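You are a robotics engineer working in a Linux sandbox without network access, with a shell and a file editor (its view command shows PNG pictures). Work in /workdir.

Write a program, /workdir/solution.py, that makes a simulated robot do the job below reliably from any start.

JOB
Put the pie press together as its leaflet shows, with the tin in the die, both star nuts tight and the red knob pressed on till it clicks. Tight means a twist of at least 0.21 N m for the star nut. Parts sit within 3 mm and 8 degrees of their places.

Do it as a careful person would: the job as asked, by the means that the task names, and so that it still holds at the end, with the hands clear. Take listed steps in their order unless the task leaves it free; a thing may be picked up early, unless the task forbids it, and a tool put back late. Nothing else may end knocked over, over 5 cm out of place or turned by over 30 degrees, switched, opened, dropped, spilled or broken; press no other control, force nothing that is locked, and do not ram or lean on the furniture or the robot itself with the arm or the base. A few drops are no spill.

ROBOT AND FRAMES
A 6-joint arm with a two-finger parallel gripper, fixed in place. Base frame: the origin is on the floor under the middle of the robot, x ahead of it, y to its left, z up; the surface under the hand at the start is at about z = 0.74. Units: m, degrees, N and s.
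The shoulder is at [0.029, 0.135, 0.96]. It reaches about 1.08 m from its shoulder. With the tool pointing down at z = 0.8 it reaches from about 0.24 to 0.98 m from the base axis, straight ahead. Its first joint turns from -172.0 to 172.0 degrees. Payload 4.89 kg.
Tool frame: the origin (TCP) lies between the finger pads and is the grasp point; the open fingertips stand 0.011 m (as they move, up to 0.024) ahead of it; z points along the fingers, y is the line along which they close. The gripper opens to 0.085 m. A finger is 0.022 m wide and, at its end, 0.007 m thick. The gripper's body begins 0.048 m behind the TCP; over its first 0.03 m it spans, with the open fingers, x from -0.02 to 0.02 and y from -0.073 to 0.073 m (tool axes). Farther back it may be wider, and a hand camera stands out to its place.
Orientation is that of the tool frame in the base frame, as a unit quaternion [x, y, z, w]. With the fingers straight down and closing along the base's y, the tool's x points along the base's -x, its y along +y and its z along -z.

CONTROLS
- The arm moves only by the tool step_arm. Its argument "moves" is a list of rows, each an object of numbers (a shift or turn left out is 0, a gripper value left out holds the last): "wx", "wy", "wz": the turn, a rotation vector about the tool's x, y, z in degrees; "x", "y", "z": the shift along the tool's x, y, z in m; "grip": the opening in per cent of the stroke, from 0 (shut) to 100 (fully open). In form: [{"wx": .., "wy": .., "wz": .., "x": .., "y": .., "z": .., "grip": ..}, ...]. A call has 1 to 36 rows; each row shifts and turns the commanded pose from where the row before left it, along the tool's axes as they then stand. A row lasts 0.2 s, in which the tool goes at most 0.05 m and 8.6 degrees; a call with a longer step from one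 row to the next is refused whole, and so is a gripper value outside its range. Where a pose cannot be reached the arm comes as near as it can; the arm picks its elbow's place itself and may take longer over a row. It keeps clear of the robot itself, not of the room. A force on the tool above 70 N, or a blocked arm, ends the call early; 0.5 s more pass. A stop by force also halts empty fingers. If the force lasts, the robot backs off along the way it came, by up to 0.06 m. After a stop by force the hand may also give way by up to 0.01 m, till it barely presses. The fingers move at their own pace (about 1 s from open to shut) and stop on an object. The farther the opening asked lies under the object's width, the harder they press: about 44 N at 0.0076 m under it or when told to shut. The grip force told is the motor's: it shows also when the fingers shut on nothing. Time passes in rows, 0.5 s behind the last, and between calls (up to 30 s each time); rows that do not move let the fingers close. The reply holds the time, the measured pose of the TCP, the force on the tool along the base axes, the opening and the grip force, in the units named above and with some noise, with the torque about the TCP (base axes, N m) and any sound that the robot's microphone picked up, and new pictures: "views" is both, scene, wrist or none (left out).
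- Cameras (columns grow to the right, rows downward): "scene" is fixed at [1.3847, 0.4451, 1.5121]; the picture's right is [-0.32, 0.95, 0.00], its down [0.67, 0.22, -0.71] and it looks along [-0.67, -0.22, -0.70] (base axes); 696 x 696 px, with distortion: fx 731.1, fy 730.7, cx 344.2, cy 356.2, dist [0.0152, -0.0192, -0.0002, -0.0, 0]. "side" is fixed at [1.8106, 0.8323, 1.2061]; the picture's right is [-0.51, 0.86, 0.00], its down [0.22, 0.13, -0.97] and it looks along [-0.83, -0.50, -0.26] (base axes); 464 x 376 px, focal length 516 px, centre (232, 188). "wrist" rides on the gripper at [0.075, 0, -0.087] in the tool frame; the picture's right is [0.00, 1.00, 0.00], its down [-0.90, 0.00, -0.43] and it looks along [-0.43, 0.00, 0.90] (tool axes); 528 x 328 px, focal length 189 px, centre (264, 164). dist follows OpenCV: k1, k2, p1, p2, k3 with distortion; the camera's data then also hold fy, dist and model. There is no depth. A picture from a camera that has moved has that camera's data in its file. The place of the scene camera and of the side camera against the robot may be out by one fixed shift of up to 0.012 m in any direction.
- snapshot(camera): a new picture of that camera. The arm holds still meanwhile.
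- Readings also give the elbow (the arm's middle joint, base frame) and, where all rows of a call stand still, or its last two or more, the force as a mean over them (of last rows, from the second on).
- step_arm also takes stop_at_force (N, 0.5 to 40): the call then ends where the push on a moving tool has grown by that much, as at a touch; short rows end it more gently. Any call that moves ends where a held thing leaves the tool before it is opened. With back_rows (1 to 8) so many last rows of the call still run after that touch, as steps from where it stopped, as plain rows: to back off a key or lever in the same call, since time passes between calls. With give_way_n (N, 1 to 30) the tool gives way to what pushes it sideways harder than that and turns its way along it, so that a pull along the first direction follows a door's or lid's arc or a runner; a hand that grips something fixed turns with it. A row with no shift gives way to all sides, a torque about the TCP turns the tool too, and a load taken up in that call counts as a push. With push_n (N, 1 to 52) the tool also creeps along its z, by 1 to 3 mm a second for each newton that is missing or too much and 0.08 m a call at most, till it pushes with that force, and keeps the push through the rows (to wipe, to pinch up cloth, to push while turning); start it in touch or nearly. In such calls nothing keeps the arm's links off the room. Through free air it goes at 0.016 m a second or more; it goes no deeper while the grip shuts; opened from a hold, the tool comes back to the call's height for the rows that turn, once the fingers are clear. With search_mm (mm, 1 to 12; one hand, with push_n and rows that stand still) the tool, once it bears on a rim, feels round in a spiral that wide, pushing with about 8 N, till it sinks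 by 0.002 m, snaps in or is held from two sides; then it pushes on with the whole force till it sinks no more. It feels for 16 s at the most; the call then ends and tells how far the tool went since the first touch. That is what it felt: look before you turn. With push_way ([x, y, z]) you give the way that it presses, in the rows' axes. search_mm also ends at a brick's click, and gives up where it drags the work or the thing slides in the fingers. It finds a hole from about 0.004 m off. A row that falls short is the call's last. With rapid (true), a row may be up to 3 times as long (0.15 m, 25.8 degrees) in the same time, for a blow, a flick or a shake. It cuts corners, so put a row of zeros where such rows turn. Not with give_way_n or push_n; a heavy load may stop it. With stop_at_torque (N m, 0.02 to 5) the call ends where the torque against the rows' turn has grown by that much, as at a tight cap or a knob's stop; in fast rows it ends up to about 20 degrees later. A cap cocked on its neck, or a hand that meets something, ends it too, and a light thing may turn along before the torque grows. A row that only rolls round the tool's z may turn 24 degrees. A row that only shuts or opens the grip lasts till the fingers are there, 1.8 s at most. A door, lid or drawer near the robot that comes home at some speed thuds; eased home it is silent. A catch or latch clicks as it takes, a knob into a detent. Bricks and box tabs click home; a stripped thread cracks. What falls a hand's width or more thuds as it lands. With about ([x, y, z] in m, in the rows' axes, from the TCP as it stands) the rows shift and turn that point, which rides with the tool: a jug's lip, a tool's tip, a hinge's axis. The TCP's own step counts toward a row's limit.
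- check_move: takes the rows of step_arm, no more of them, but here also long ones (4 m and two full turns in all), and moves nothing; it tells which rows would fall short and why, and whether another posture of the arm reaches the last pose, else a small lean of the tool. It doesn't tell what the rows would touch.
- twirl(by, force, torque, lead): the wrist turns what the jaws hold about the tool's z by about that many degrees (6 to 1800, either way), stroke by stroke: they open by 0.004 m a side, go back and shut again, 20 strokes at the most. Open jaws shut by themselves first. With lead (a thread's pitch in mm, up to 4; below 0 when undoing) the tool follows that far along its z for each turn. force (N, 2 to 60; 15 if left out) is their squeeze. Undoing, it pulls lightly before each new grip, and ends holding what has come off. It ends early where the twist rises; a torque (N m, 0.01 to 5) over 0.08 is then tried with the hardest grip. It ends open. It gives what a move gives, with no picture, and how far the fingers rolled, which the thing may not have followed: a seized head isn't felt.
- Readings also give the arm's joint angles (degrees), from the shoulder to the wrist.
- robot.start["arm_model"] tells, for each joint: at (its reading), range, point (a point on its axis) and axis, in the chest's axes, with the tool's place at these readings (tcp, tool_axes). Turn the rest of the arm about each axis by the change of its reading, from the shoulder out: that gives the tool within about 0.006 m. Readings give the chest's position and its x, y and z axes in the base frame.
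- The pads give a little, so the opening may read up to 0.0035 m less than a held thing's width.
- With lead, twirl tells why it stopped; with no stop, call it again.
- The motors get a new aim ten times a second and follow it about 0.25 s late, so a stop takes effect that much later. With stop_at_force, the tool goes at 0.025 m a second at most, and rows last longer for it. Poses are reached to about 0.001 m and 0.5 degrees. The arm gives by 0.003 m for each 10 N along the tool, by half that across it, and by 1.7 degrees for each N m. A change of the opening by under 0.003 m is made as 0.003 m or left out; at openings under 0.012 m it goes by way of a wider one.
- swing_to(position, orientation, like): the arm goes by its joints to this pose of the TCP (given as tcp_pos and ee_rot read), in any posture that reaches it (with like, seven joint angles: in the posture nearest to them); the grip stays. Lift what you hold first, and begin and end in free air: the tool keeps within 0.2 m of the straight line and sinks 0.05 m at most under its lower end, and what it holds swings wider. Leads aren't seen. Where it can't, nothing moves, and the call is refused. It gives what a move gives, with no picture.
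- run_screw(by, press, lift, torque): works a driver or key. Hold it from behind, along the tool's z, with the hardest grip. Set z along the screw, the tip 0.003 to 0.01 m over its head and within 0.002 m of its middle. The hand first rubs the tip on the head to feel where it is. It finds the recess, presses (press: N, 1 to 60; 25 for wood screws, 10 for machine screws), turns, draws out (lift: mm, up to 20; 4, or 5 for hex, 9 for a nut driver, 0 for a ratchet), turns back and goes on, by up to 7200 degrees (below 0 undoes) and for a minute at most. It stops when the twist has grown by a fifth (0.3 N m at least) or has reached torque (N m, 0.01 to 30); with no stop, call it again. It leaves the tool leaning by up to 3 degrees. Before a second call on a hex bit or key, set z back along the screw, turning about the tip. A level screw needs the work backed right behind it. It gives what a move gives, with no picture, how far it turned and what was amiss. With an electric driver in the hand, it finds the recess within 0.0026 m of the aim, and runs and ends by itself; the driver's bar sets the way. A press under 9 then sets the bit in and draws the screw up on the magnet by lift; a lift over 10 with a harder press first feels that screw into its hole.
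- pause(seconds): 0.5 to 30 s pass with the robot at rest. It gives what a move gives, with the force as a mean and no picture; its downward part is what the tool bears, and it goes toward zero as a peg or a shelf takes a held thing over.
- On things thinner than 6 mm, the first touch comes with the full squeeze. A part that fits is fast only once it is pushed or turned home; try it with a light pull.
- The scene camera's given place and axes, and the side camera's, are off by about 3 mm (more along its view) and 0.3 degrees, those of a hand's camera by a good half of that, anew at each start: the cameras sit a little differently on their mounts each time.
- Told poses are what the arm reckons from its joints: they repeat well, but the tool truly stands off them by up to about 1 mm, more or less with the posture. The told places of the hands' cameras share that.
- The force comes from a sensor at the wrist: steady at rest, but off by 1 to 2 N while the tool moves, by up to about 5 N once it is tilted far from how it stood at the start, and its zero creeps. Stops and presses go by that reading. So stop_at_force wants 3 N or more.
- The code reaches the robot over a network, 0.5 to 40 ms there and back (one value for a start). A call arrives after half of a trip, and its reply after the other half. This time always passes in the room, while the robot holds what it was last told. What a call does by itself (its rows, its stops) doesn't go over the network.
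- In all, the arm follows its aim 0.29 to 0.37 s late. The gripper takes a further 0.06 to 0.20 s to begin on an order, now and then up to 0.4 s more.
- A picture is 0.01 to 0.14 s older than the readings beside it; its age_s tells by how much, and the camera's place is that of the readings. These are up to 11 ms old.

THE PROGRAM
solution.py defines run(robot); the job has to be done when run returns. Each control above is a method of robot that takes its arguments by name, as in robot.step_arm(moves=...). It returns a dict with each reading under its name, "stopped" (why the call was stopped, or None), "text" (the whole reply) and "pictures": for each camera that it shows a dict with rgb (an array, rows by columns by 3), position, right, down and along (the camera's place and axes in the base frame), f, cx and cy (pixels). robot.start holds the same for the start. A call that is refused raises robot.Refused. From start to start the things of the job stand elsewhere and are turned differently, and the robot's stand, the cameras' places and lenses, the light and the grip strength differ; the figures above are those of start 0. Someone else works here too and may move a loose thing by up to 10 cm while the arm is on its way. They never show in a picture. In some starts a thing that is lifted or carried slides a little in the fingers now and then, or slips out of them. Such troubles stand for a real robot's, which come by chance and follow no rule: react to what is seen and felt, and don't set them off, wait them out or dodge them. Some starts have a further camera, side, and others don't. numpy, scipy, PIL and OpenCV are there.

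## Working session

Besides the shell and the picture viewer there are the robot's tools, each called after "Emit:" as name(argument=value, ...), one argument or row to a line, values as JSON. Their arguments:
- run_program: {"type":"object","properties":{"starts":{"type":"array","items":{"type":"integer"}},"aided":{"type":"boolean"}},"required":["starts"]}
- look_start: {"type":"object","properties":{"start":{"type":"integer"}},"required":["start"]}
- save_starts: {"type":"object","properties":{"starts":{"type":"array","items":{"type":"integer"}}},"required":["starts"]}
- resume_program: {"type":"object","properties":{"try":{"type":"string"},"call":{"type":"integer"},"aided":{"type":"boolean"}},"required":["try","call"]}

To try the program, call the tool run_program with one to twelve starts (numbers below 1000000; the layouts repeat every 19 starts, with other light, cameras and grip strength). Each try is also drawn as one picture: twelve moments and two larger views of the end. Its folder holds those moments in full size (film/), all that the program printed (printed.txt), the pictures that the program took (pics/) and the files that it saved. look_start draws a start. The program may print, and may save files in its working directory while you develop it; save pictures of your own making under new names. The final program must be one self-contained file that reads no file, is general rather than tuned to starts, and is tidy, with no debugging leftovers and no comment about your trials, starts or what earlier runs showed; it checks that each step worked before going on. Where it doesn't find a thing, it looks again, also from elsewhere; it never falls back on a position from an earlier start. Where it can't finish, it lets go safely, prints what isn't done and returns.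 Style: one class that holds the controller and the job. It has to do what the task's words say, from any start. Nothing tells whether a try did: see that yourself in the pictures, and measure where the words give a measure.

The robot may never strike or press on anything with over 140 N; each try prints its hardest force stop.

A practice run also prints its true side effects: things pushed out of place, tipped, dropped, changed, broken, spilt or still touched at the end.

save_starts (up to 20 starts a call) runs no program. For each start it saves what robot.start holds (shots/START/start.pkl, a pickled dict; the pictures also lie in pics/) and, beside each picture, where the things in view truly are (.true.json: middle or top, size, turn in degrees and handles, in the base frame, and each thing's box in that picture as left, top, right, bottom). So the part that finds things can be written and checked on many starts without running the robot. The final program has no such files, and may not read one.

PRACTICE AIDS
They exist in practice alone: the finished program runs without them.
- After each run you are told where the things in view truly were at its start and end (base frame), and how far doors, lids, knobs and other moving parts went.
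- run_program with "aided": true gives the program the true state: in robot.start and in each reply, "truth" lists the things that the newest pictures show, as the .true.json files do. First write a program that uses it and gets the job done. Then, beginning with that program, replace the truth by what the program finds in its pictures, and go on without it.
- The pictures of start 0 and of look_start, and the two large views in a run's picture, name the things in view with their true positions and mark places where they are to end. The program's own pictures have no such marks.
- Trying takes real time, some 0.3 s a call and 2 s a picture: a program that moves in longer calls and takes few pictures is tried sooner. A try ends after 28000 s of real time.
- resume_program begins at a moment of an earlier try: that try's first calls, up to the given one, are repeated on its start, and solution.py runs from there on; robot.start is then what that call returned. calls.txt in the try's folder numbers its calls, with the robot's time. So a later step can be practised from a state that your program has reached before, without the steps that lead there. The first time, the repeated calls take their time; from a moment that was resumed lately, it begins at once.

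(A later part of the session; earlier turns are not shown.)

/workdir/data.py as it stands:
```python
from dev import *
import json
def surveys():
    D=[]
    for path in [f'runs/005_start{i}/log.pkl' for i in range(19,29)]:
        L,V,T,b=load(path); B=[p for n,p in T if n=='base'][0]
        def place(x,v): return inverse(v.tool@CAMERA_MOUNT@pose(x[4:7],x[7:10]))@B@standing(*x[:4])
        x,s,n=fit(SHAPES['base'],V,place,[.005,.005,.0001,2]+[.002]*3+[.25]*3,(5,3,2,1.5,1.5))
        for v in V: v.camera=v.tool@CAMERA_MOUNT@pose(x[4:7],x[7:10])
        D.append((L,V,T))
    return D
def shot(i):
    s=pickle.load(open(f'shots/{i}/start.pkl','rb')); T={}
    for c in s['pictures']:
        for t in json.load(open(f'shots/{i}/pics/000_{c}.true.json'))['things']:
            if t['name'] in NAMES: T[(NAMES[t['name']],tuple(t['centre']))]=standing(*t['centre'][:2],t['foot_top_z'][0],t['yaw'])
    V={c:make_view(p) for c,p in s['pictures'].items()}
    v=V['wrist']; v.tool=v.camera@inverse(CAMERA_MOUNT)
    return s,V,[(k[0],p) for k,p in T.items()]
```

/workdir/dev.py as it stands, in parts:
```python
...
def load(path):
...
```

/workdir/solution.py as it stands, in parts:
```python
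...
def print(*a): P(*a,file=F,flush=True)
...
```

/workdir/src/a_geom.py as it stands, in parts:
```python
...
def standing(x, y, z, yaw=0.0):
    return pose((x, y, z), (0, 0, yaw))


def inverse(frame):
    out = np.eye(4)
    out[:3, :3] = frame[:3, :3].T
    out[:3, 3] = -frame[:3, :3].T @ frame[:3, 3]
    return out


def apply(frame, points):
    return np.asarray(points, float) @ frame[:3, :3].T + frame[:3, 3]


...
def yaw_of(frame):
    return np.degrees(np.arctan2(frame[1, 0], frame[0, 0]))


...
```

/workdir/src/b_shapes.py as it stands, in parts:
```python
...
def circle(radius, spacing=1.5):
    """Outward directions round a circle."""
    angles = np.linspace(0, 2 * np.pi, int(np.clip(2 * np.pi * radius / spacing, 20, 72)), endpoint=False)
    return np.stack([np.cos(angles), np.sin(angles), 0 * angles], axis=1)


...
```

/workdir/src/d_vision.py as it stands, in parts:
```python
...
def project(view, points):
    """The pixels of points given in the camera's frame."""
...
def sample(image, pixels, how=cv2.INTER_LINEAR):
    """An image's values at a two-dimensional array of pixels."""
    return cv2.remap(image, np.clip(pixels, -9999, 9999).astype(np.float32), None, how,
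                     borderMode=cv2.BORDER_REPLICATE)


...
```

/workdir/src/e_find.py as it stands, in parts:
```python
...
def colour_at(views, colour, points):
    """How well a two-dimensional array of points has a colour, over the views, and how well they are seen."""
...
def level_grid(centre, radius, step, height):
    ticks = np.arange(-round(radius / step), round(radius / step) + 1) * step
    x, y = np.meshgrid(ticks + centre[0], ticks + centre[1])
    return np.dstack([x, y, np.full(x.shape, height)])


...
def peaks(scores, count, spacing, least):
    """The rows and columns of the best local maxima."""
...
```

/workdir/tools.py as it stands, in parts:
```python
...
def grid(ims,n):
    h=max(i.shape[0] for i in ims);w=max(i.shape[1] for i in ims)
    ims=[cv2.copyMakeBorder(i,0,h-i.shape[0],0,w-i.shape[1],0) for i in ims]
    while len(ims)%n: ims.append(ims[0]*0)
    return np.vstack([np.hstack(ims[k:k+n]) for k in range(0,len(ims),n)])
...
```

```bash
cd /workdir && cat > t7.py <<'E'
from dev import *
ims=[]
for i in (19,22,26,28):
    L,V,T,b=load(f'runs/005_start{i}/log.pkl')
    print(i,[(n,np.round(p[:3,3],3),round(yaw_of(p))) for n,p in T if n in('leaflet','base')])
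    for v in V[:3]: ims.append(v.raw[:,:,::-1])
cv2.imwrite('v/a.png',grid(ims,3))
E
python3 t7.py; sed -n 1,60p runs/005_start19/solution.py
```

```text
19 [('base', array([0.721, 0.183, 0.74 ]), 180), ('leaflet', array([ 0.773, -0.127,  0.74 ]), 179)]
22 [('base', array([0.696, 0.067, 0.74 ]), -13), ('leaflet', array([ 0.739, -0.141,  0.74 ]), 178)]
26 [('base', array([ 0.477, -0.617,  0.74 ]), -11), ('leaflet', array([ 0.546, -0.955,  0.74 ]), -177)]
28 [('base', array([0.63 , 0.075, 0.74 ]), 180), ('leaflet', array([ 0.609, -0.233,  0.74 ]), 178)]
import numpy as np, pickle, time
from scipy.spatial.transform import Rotation as Ro
def down(yaw, lean=0):
    R=np.array([[-1,0,0],[0,1,0],[0,0,-1.]])
    return Ro.from_euler('z',yaw,degrees=True).as_matrix()@Ro.from_euler('y',-lean,degrees=True).as_matrix()@R
class C:
    def __init__(s,robot):
        s.r=robot; s.last=robot.start; s.log=[]; s.p,s.R=s.pose()
    def pose(s): return np.array(s.last['tcp_pos']),Ro.from_quat(s.last['ee_rot']).as_matrix()
    def go(s,p,R=None,grip=None,step=0.04,**kw):
        p=np.array(p,float); R=s.R if R is None else R
        p0,R0=s.p,s.R; rv=Ro.from_matrix(R0.T@R).as_rotvec(degrees=True)
        n=max(1,int(np.ceil(max(np.linalg.norm(p-p0)/step,np.linalg.norm(rv)/8))))
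        rows=[];Rk=R0
        for k in range(n):
            d=Rk.T@(p-p0)/n
            row=dict(x=d[0],y=d[1],z=d[2],wx=rv[0]/n,wy=rv[1]/n,wz=rv[2]/n)
            if grip is not None: row['grip']=grip
            rows.append({a:float(b) for a,b in row.items()}); Rk=Rk@Ro.from_rotvec(rv/n,degrees=True).as_matrix()
        s.last=s.r.step_arm(moves=rows,**kw)
        p1,R1=s.pose(); s.p,s.R=p,R
        print('go',np.round(p,4),'err',np.round((p1-p)*1000,1),np.round(Ro.from_matrix(R1.T@R).as_rotvec(degrees=True),2),s.last['stopped'],s.last['clock'],s.last['ft_force'],s.last['grip_width'])
        if s.last['stopped']: s.p,s.R=p1,R1
    def grip(s,w):
        s.last=s.r.step_arm(moves=[dict(grip=float(np.clip(w/0.085*100,0,100)))])
        print('grip',w,s.last['grip_width'],s.last['grip_force'],s.last['ft_force'],s.last['clock'])
    def snap(s,tag,cam='wrist'):
        s.last=s.r.pause(seconds=0.5)
        r=s.r.snapshot(camera=cam)
        s.log.append(dict(tag=tag,pic=r['pictures'][cam],p=s.last['tcp_pos'],q=s.last['ee_rot'],truth=r.get('truth'),j=s.last['joint angles'],w=s.last['grip_width'],cmd=(s.p,s.R)))
        print('snap',tag,s.last['mean force'])
        return r
def run(robot):
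    c=C(robot)
    T=robot.start['truth']
    b=[t for t in T if t['name']=='pie press base'][0]
    x,y,_=b['centre']; az=np.degrees(np.arctan2(y,x-.06)); u=np.array([np.cos(np.radians(az)),np.sin(np.radians(az))])
    c.log.append(dict(tag='start',start={k:v for k,v in robot.start.items()}))
    c.go([c.p[0],c.p[1],1.05])
    for d in (-0.2,0.0,0.2):
        q=np.array([x,y])+u*d
        r=np.hypot(q[0]-.06,q[1])
        if r>0.82: q=q-u*(r-0.82)
        c.go([q[0],q[1],1.04],down(az)); c.snap('high')
    c.go([x,y,1.04])
    c.go([x,y,0.90],down(az)); c.snap('low')
    for a in (70,140): c.go([x,y,0.90],down(az+a-10)); c.snap('low')
    c.go([x,y,0.90],down(az))
    for a in (-70,-140): c.go([x,y,0.90],down(az+a-10)); c.snap('low')
    c.go([x,y,0.90],down(az))
    c.go([x,y,1.04]); c.snap('end','scene')
    pickle.dump(c.log,open('log.pkl','wb'))
```

View /workdir/v/a.png

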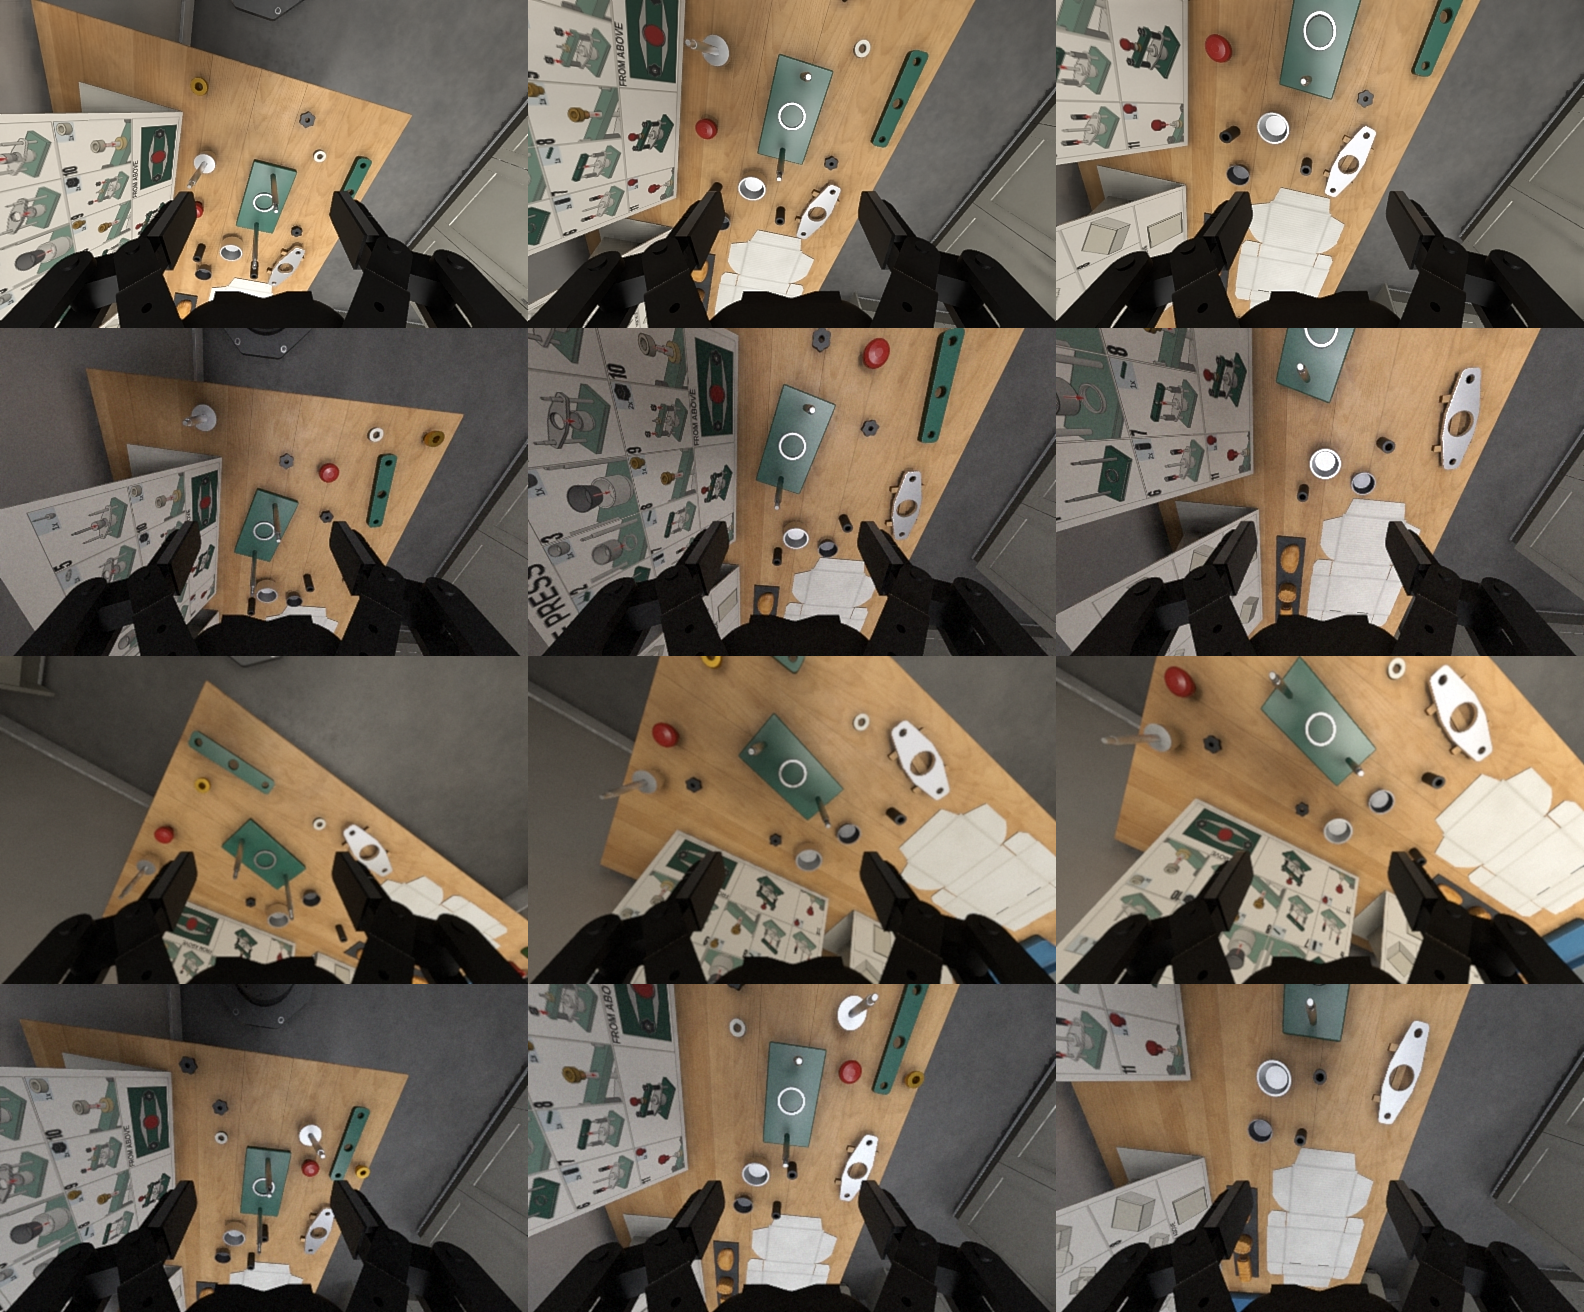

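```bash
cd /workdir && cat > t7.py <<'E'
from data import *
D=surveys(); ims=[]
for k in (0,3,9,7):
    L,V,T=D[k]; P=[p for n,p in T if n=='leaflet'][0]
    a,b=np.meshgrid(np.arange(-240,240,.6),np.arange(320,-20,-.6))
    t=np.radians(63)
    pts=apply(P,np.dstack([a,-96.5+b*np.cos(t),b*np.sin(t)])*MM)
    v=V[1]; loc=apply(inverse(v.camera),pts); im=sample(v.raw[:,:,::-1].copy(),project(v,loc),cv2.INTER_CUBIC)
    im=(255*(im/255.)**.6).astype(np.uint8)
    for x in range(-210,211,30):
        for y in range(0,301,30): cv2.circle(im,(int((x+240)/.6),int((320-y)/.6)),2,(255,0,255),-1)
    ims.append(im)
cv2.imwrite('v/a.png',grid(ims,2))
for i in range(19):
    s=pickle.load(open(f'shots/{i}/start.pkl','rb')); print(s['chest position'],s['tcp_pos'],s['joint angles'],s['arm_model']['point'][0],list(s['pictures']))
E
python3 t7.py
```

```text
[-0.0001, -0.0, 0.96] [0.5064, 0.2393, 0.9915] [12.8, 3.6, 0.0, 109.0, 112.5, 90.0, 12.7] [0.06, 0.0, 0.0] ['scene', 'wrist', 'side']
[-0.0002, -0.0001, 0.9599] [0.5276, 0.1887, 1.0178] [6.6, 2.0, 0.0, 106.6, 108.6, 90.0, 6.6] [0.06, 0.0, 0.0] ['scene', 'wrist', 'side']
[-0.0, 0.0, 0.9601] [0.4034, 0.4357, 1.0079] [37.8, 9.2, 0.0, 100.1, 109.4, 90.1, 37.7] [0.06, 0.0, 0.0] ['scene', 'wrist', 'side']
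[0.0001, 0.0001, 0.96] [0.4623, 0.332, 1.025] [24.6, 4.1, 0.0, 103.3, 107.3, 89.9, 24.6] [0.06, 0.0, 0.0] ['scene', 'wrist', 'side']
[-0.0, 0.0, 0.9599] [0.474, 0.2333, 1.0799] [13.0, -4.2, 0.0, 103.3, 99.1, 90.0, 13.1] [0.06, 0.0, 0.0] ['scene', 'wrist', 'side']
[0.0, -0.0001, 0.96] [0.5535, 0.0874, 1.0352] [-5.4, 0.8, 0.0, 105.2, 106.0, 90.0, -5.5] [0.06, 0.0, 0.0] ['scene', 'wrist', 'side']
[0.0001, -0.0002, 0.9599] [0.5066, 0.2404, 0.9908] [13.0, 3.7, 0.0, 109.0, 112.8, 90.0, 13.0] [0.06, 0.0, 0.0] ['scene', 'wrist', 'side']
[-0.0002, -0.0002, 0.9602] [0.2283, -0.3923, 1.0612] [-85.1, -10.9, 0.0, 111.8, 101.1, 90.0, -85.2] [0.06, 0.0, 0.0] ['scene', 'wrist', 'side']
[0.0001, -0.0001, 0.9602] [0.5466, 0.1246, 0.9879] [-1.1, 3.2, 0.0, 110.0, 113.2, 90.0, -1.1] [0.06, 0.0, 0.0] ['scene', 'wrist', 'side']
[0.0, 0.0001, 0.9601] [0.5586, -0.0422, 1.0585] [-20.4, 0.0, 0.0, 102.5, 102.4, 90.0, -20.4] [0.06, 0.0, 0.0] ['scene', 'wrist', 'side']
[-0.0002, 0.0, 0.96] [0.3454, 0.2854, 1.0919] [25.6, -14.9, 0.0, 110.3, 95.3, 90.0, 25.6] [0.06, 0.0, 0.0] ['scene', 'wrist', 'side']
[-0.0001, -0.0, 0.9599] [0.5323, -0.0828, 1.0166] [-26.2, -1.5, 0.0, 110.3, 108.8, 89.9, -26.2] [0.06, 0.0, 0.0] ['scene', 'wrist', 'side']
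[0.0001, 0.0, 0.96] [0.5997, -0.0035, 1.0296] [-14.7, 6.3, 0.0, 100.1, 106.4, 90.0, -14.7] [0.06, 0.0, 0.0] ['scene', 'wrist', 'side']
[0.0001, -0.0002, 0.96] [0.5482, -0.1161, 1.0873] [-28.8, -0.6, 0.0, 98.7, 98.1, 90.0, -28.8] [0.06, 0.0, 0.0] ['scene', 'wrist', 'side']
[-0.0, -0.0, 0.96] [0.4212, 0.3799, 1.0995] [31.6, 2.3, 0.0, 94.0, 96.4, 89.9, 31.7] [0.06, 0.0, 0.0] ['scene', 'wrist', 'side']
[0.0002, 0.0001, 0.9598] [0.5313, 0.1782, 1.0017] [5.3, 2.7, 0.0, 108.4, 111.0, 90.0, 5.2] [0.06, 0.0, 0.0] ['scene', 'wrist', 'side']
[0.0001, -0.0001, 0.9598] [0.4223, -0.1675, 1.0201] [-44.4, -13.6, 0.0, 120.1, 106.5, 90.0, -44.4] [0.06, 0.0, 0.0] ['scene', 'wrist', 'side']
[0.0, -0.0001, 0.96] [0.6339, 0.004, 1.0617] [-13.1, 9.9, 0.0, 91.1, 101.0, 90.0, -13.1] [0.06, 0.0, 0.0] ['scene', 'wrist', 'side']
[-0.0001, -0.0, 0.96] [0.5693, -0.2075, 1.0398] [-36.3, 7.3, 0.0, 97.4, 104.8, 90.0, -36.3] [0.06, 0.0, 0.0] ['scene', 'wrist', 'side']
```

View /workdir/v/a.png

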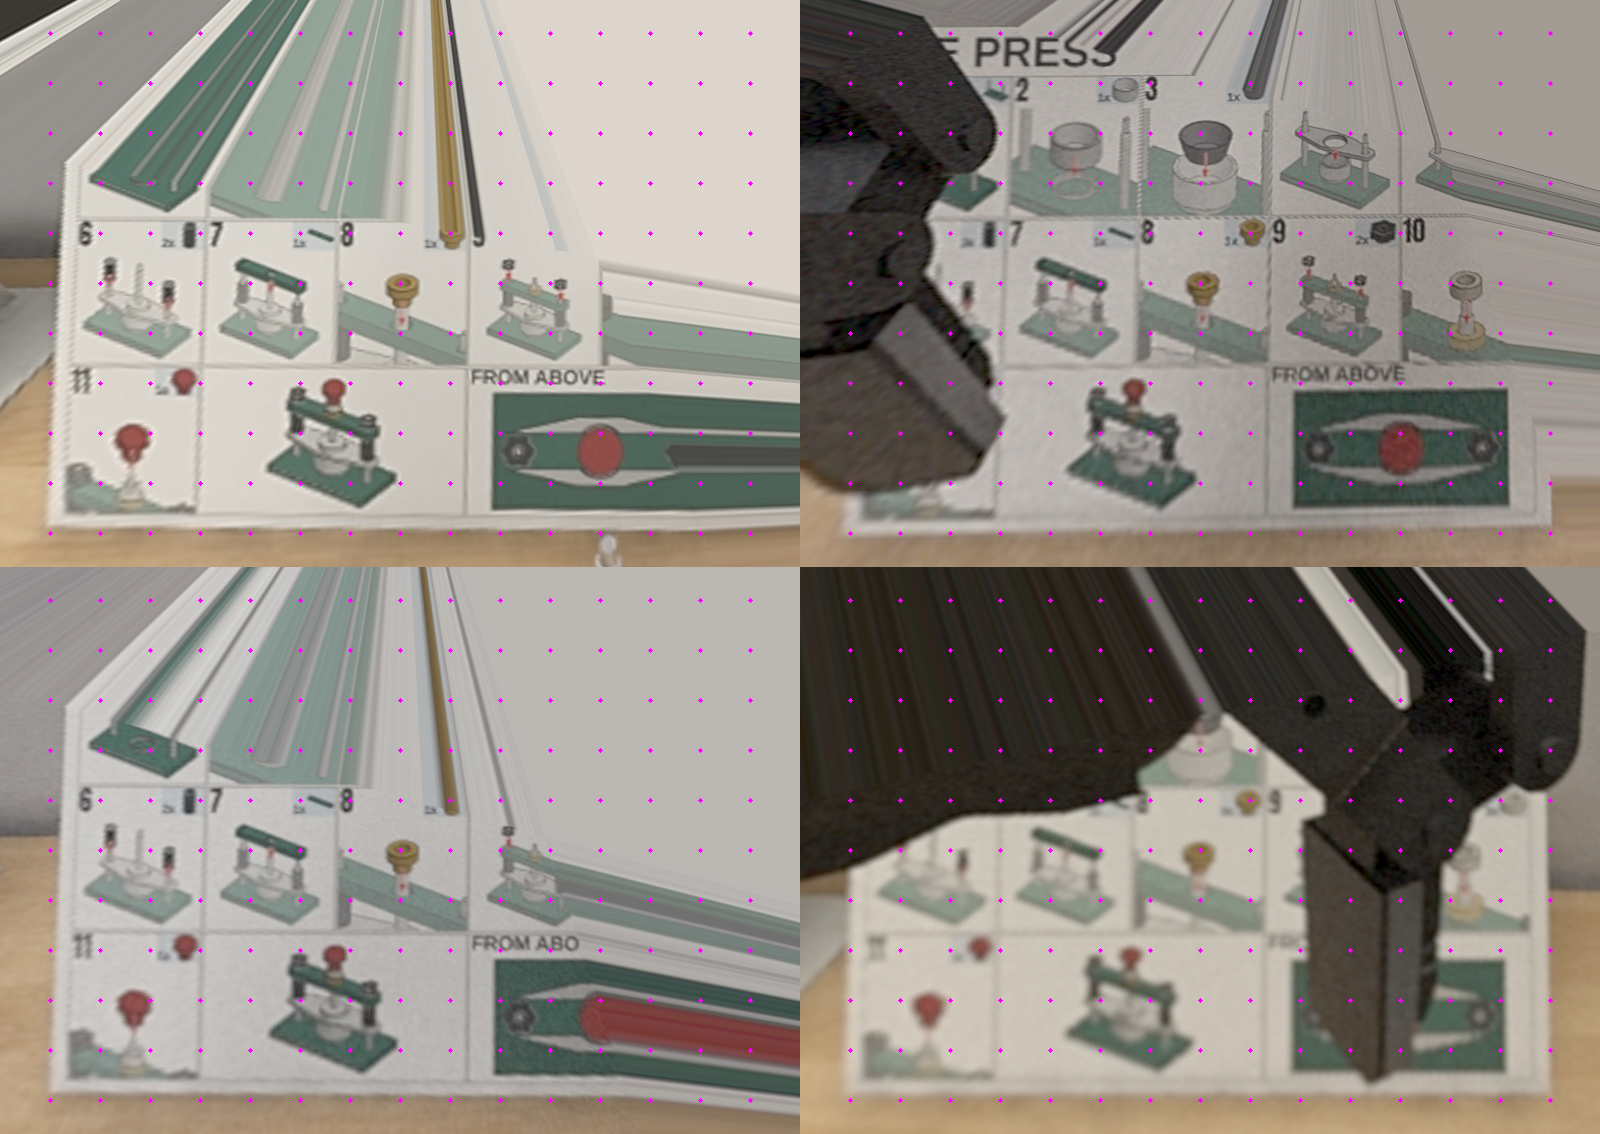

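```bash
cd /workdir && cat >> src/e_find.py <<'E'
def on_leaflet(across, up):
    """Points of the leaflet's slanted face, in a frame under the red disc of its last panel."""
    across, up = (np.ravel(values) for values in np.meshgrid(across, up))
    return np.column_stack([across - 120, (up - 50) * 0.454, up * 0.891]) * MM


LEAFLET_COLOURS = [('red', on_leaflet((113, 120, 127), (42, 50, 58))),
                   ('green', on_leaflet((60, 70, 170, 180), (21, 27, 74, 80))),
                   ('grey', on_leaflet((-205, 50, 191, 203), (20, 35, 50, 65, 80, 120, 160))),
                   ('grey', on_leaflet(np.arange(-110, 201, 15), (9,))),
                   ('wood', on_leaflet(np.arange(-200, 201, 20), (0,)) - (0, 0.004, 0))]


def find_leaflet(views, centre):
    """The leaflet's pose, or None."""
    def best_of(frames):
        scores = np.mean([colour_at(views, colour, np.array([apply(frame, points) for frame in frames]))[0].mean(1)
                          for colour, points in LEAFLET_COLOURS], axis=0)
        return scores.max(), frames[scores.argmax()]
    grid = level_grid(centre, 0.6, 0.004, TABLE + 0.0445)
    discs = peaks(ndimage.uniform_filter(colour_at(views, 'red', grid)[0], 5), 8, 8, 0.3)
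    if not discs:
        return None
    score, frame = best_of([standing(*grid[disc][:2], TABLE, yaw) for disc in discs for yaw in range(0, 360, 3)])
    for size in (0.003, 0.001):
        steps = np.arange(-2, 3) * size
        score, frame = best_of([frame @ standing(x, y, 0, turn * 400) for x in steps for y in steps for turn in steps])
    return frame if score > 0.6 else None


E
cat > t7.py <<'E'
from data import *
import time
D=surveys()
for L,V,T in D:
    P=[p for n,p in T if n=='leaflet'][0]; B=[p for n,p in T if n=='base'][0]
    t=time.time(); f=find_leaflet(V[:3],B[:3,3]); 
    want=P@standing(.12,-.0965+.0227,0)
    if f is None: print(None); continue
    e=inverse(want)@f; print(np.round(e[:2,3]*1000,1),round(yaw_of(e),1),round(time.time()-t,2))
E
python3 t7.py; head -20 runs/004_start12/calls.txt | cut -c1-250
```

```text
[-0.6 -0. ] -0.8 0.23
[-0.4 -1.2] -0.6 0.22
[0.5 0.5] -0.6 0.22
[0.6 1. ] 0.8 0.21
[ 0.3 -1.1] -0.2 0.22
[ 1.  -0.2] -0.8 0.22
[-1.5 -1.4] -0.6 0.22
[-1.6  0.5] 1.2 0.21
[0.2 0.8] 0.2 0.21
[0.8 0. ] -0.6 0.21
1 1.0 s pause
2 1.1 s snapshot
3 2.5 s step_arm
4 10.6 s step_arm
5 11.6 s pause
6 11.6 s snapshot
7 12.9 s step_arm
8 13.9 s pause
9 13.9 s snapshot
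10 15.6 s step_arm
11 16.6 s pause
12 16.6 s snapshot
13 16.6 s check_move
14 19.5 s step_arm
15 20.5 s pause
16 20.6 s snapshot
17 22.0 s step_arm
18 23.1 s pause
19 23.1 s snapshot
20 26.2 s step_arm
```

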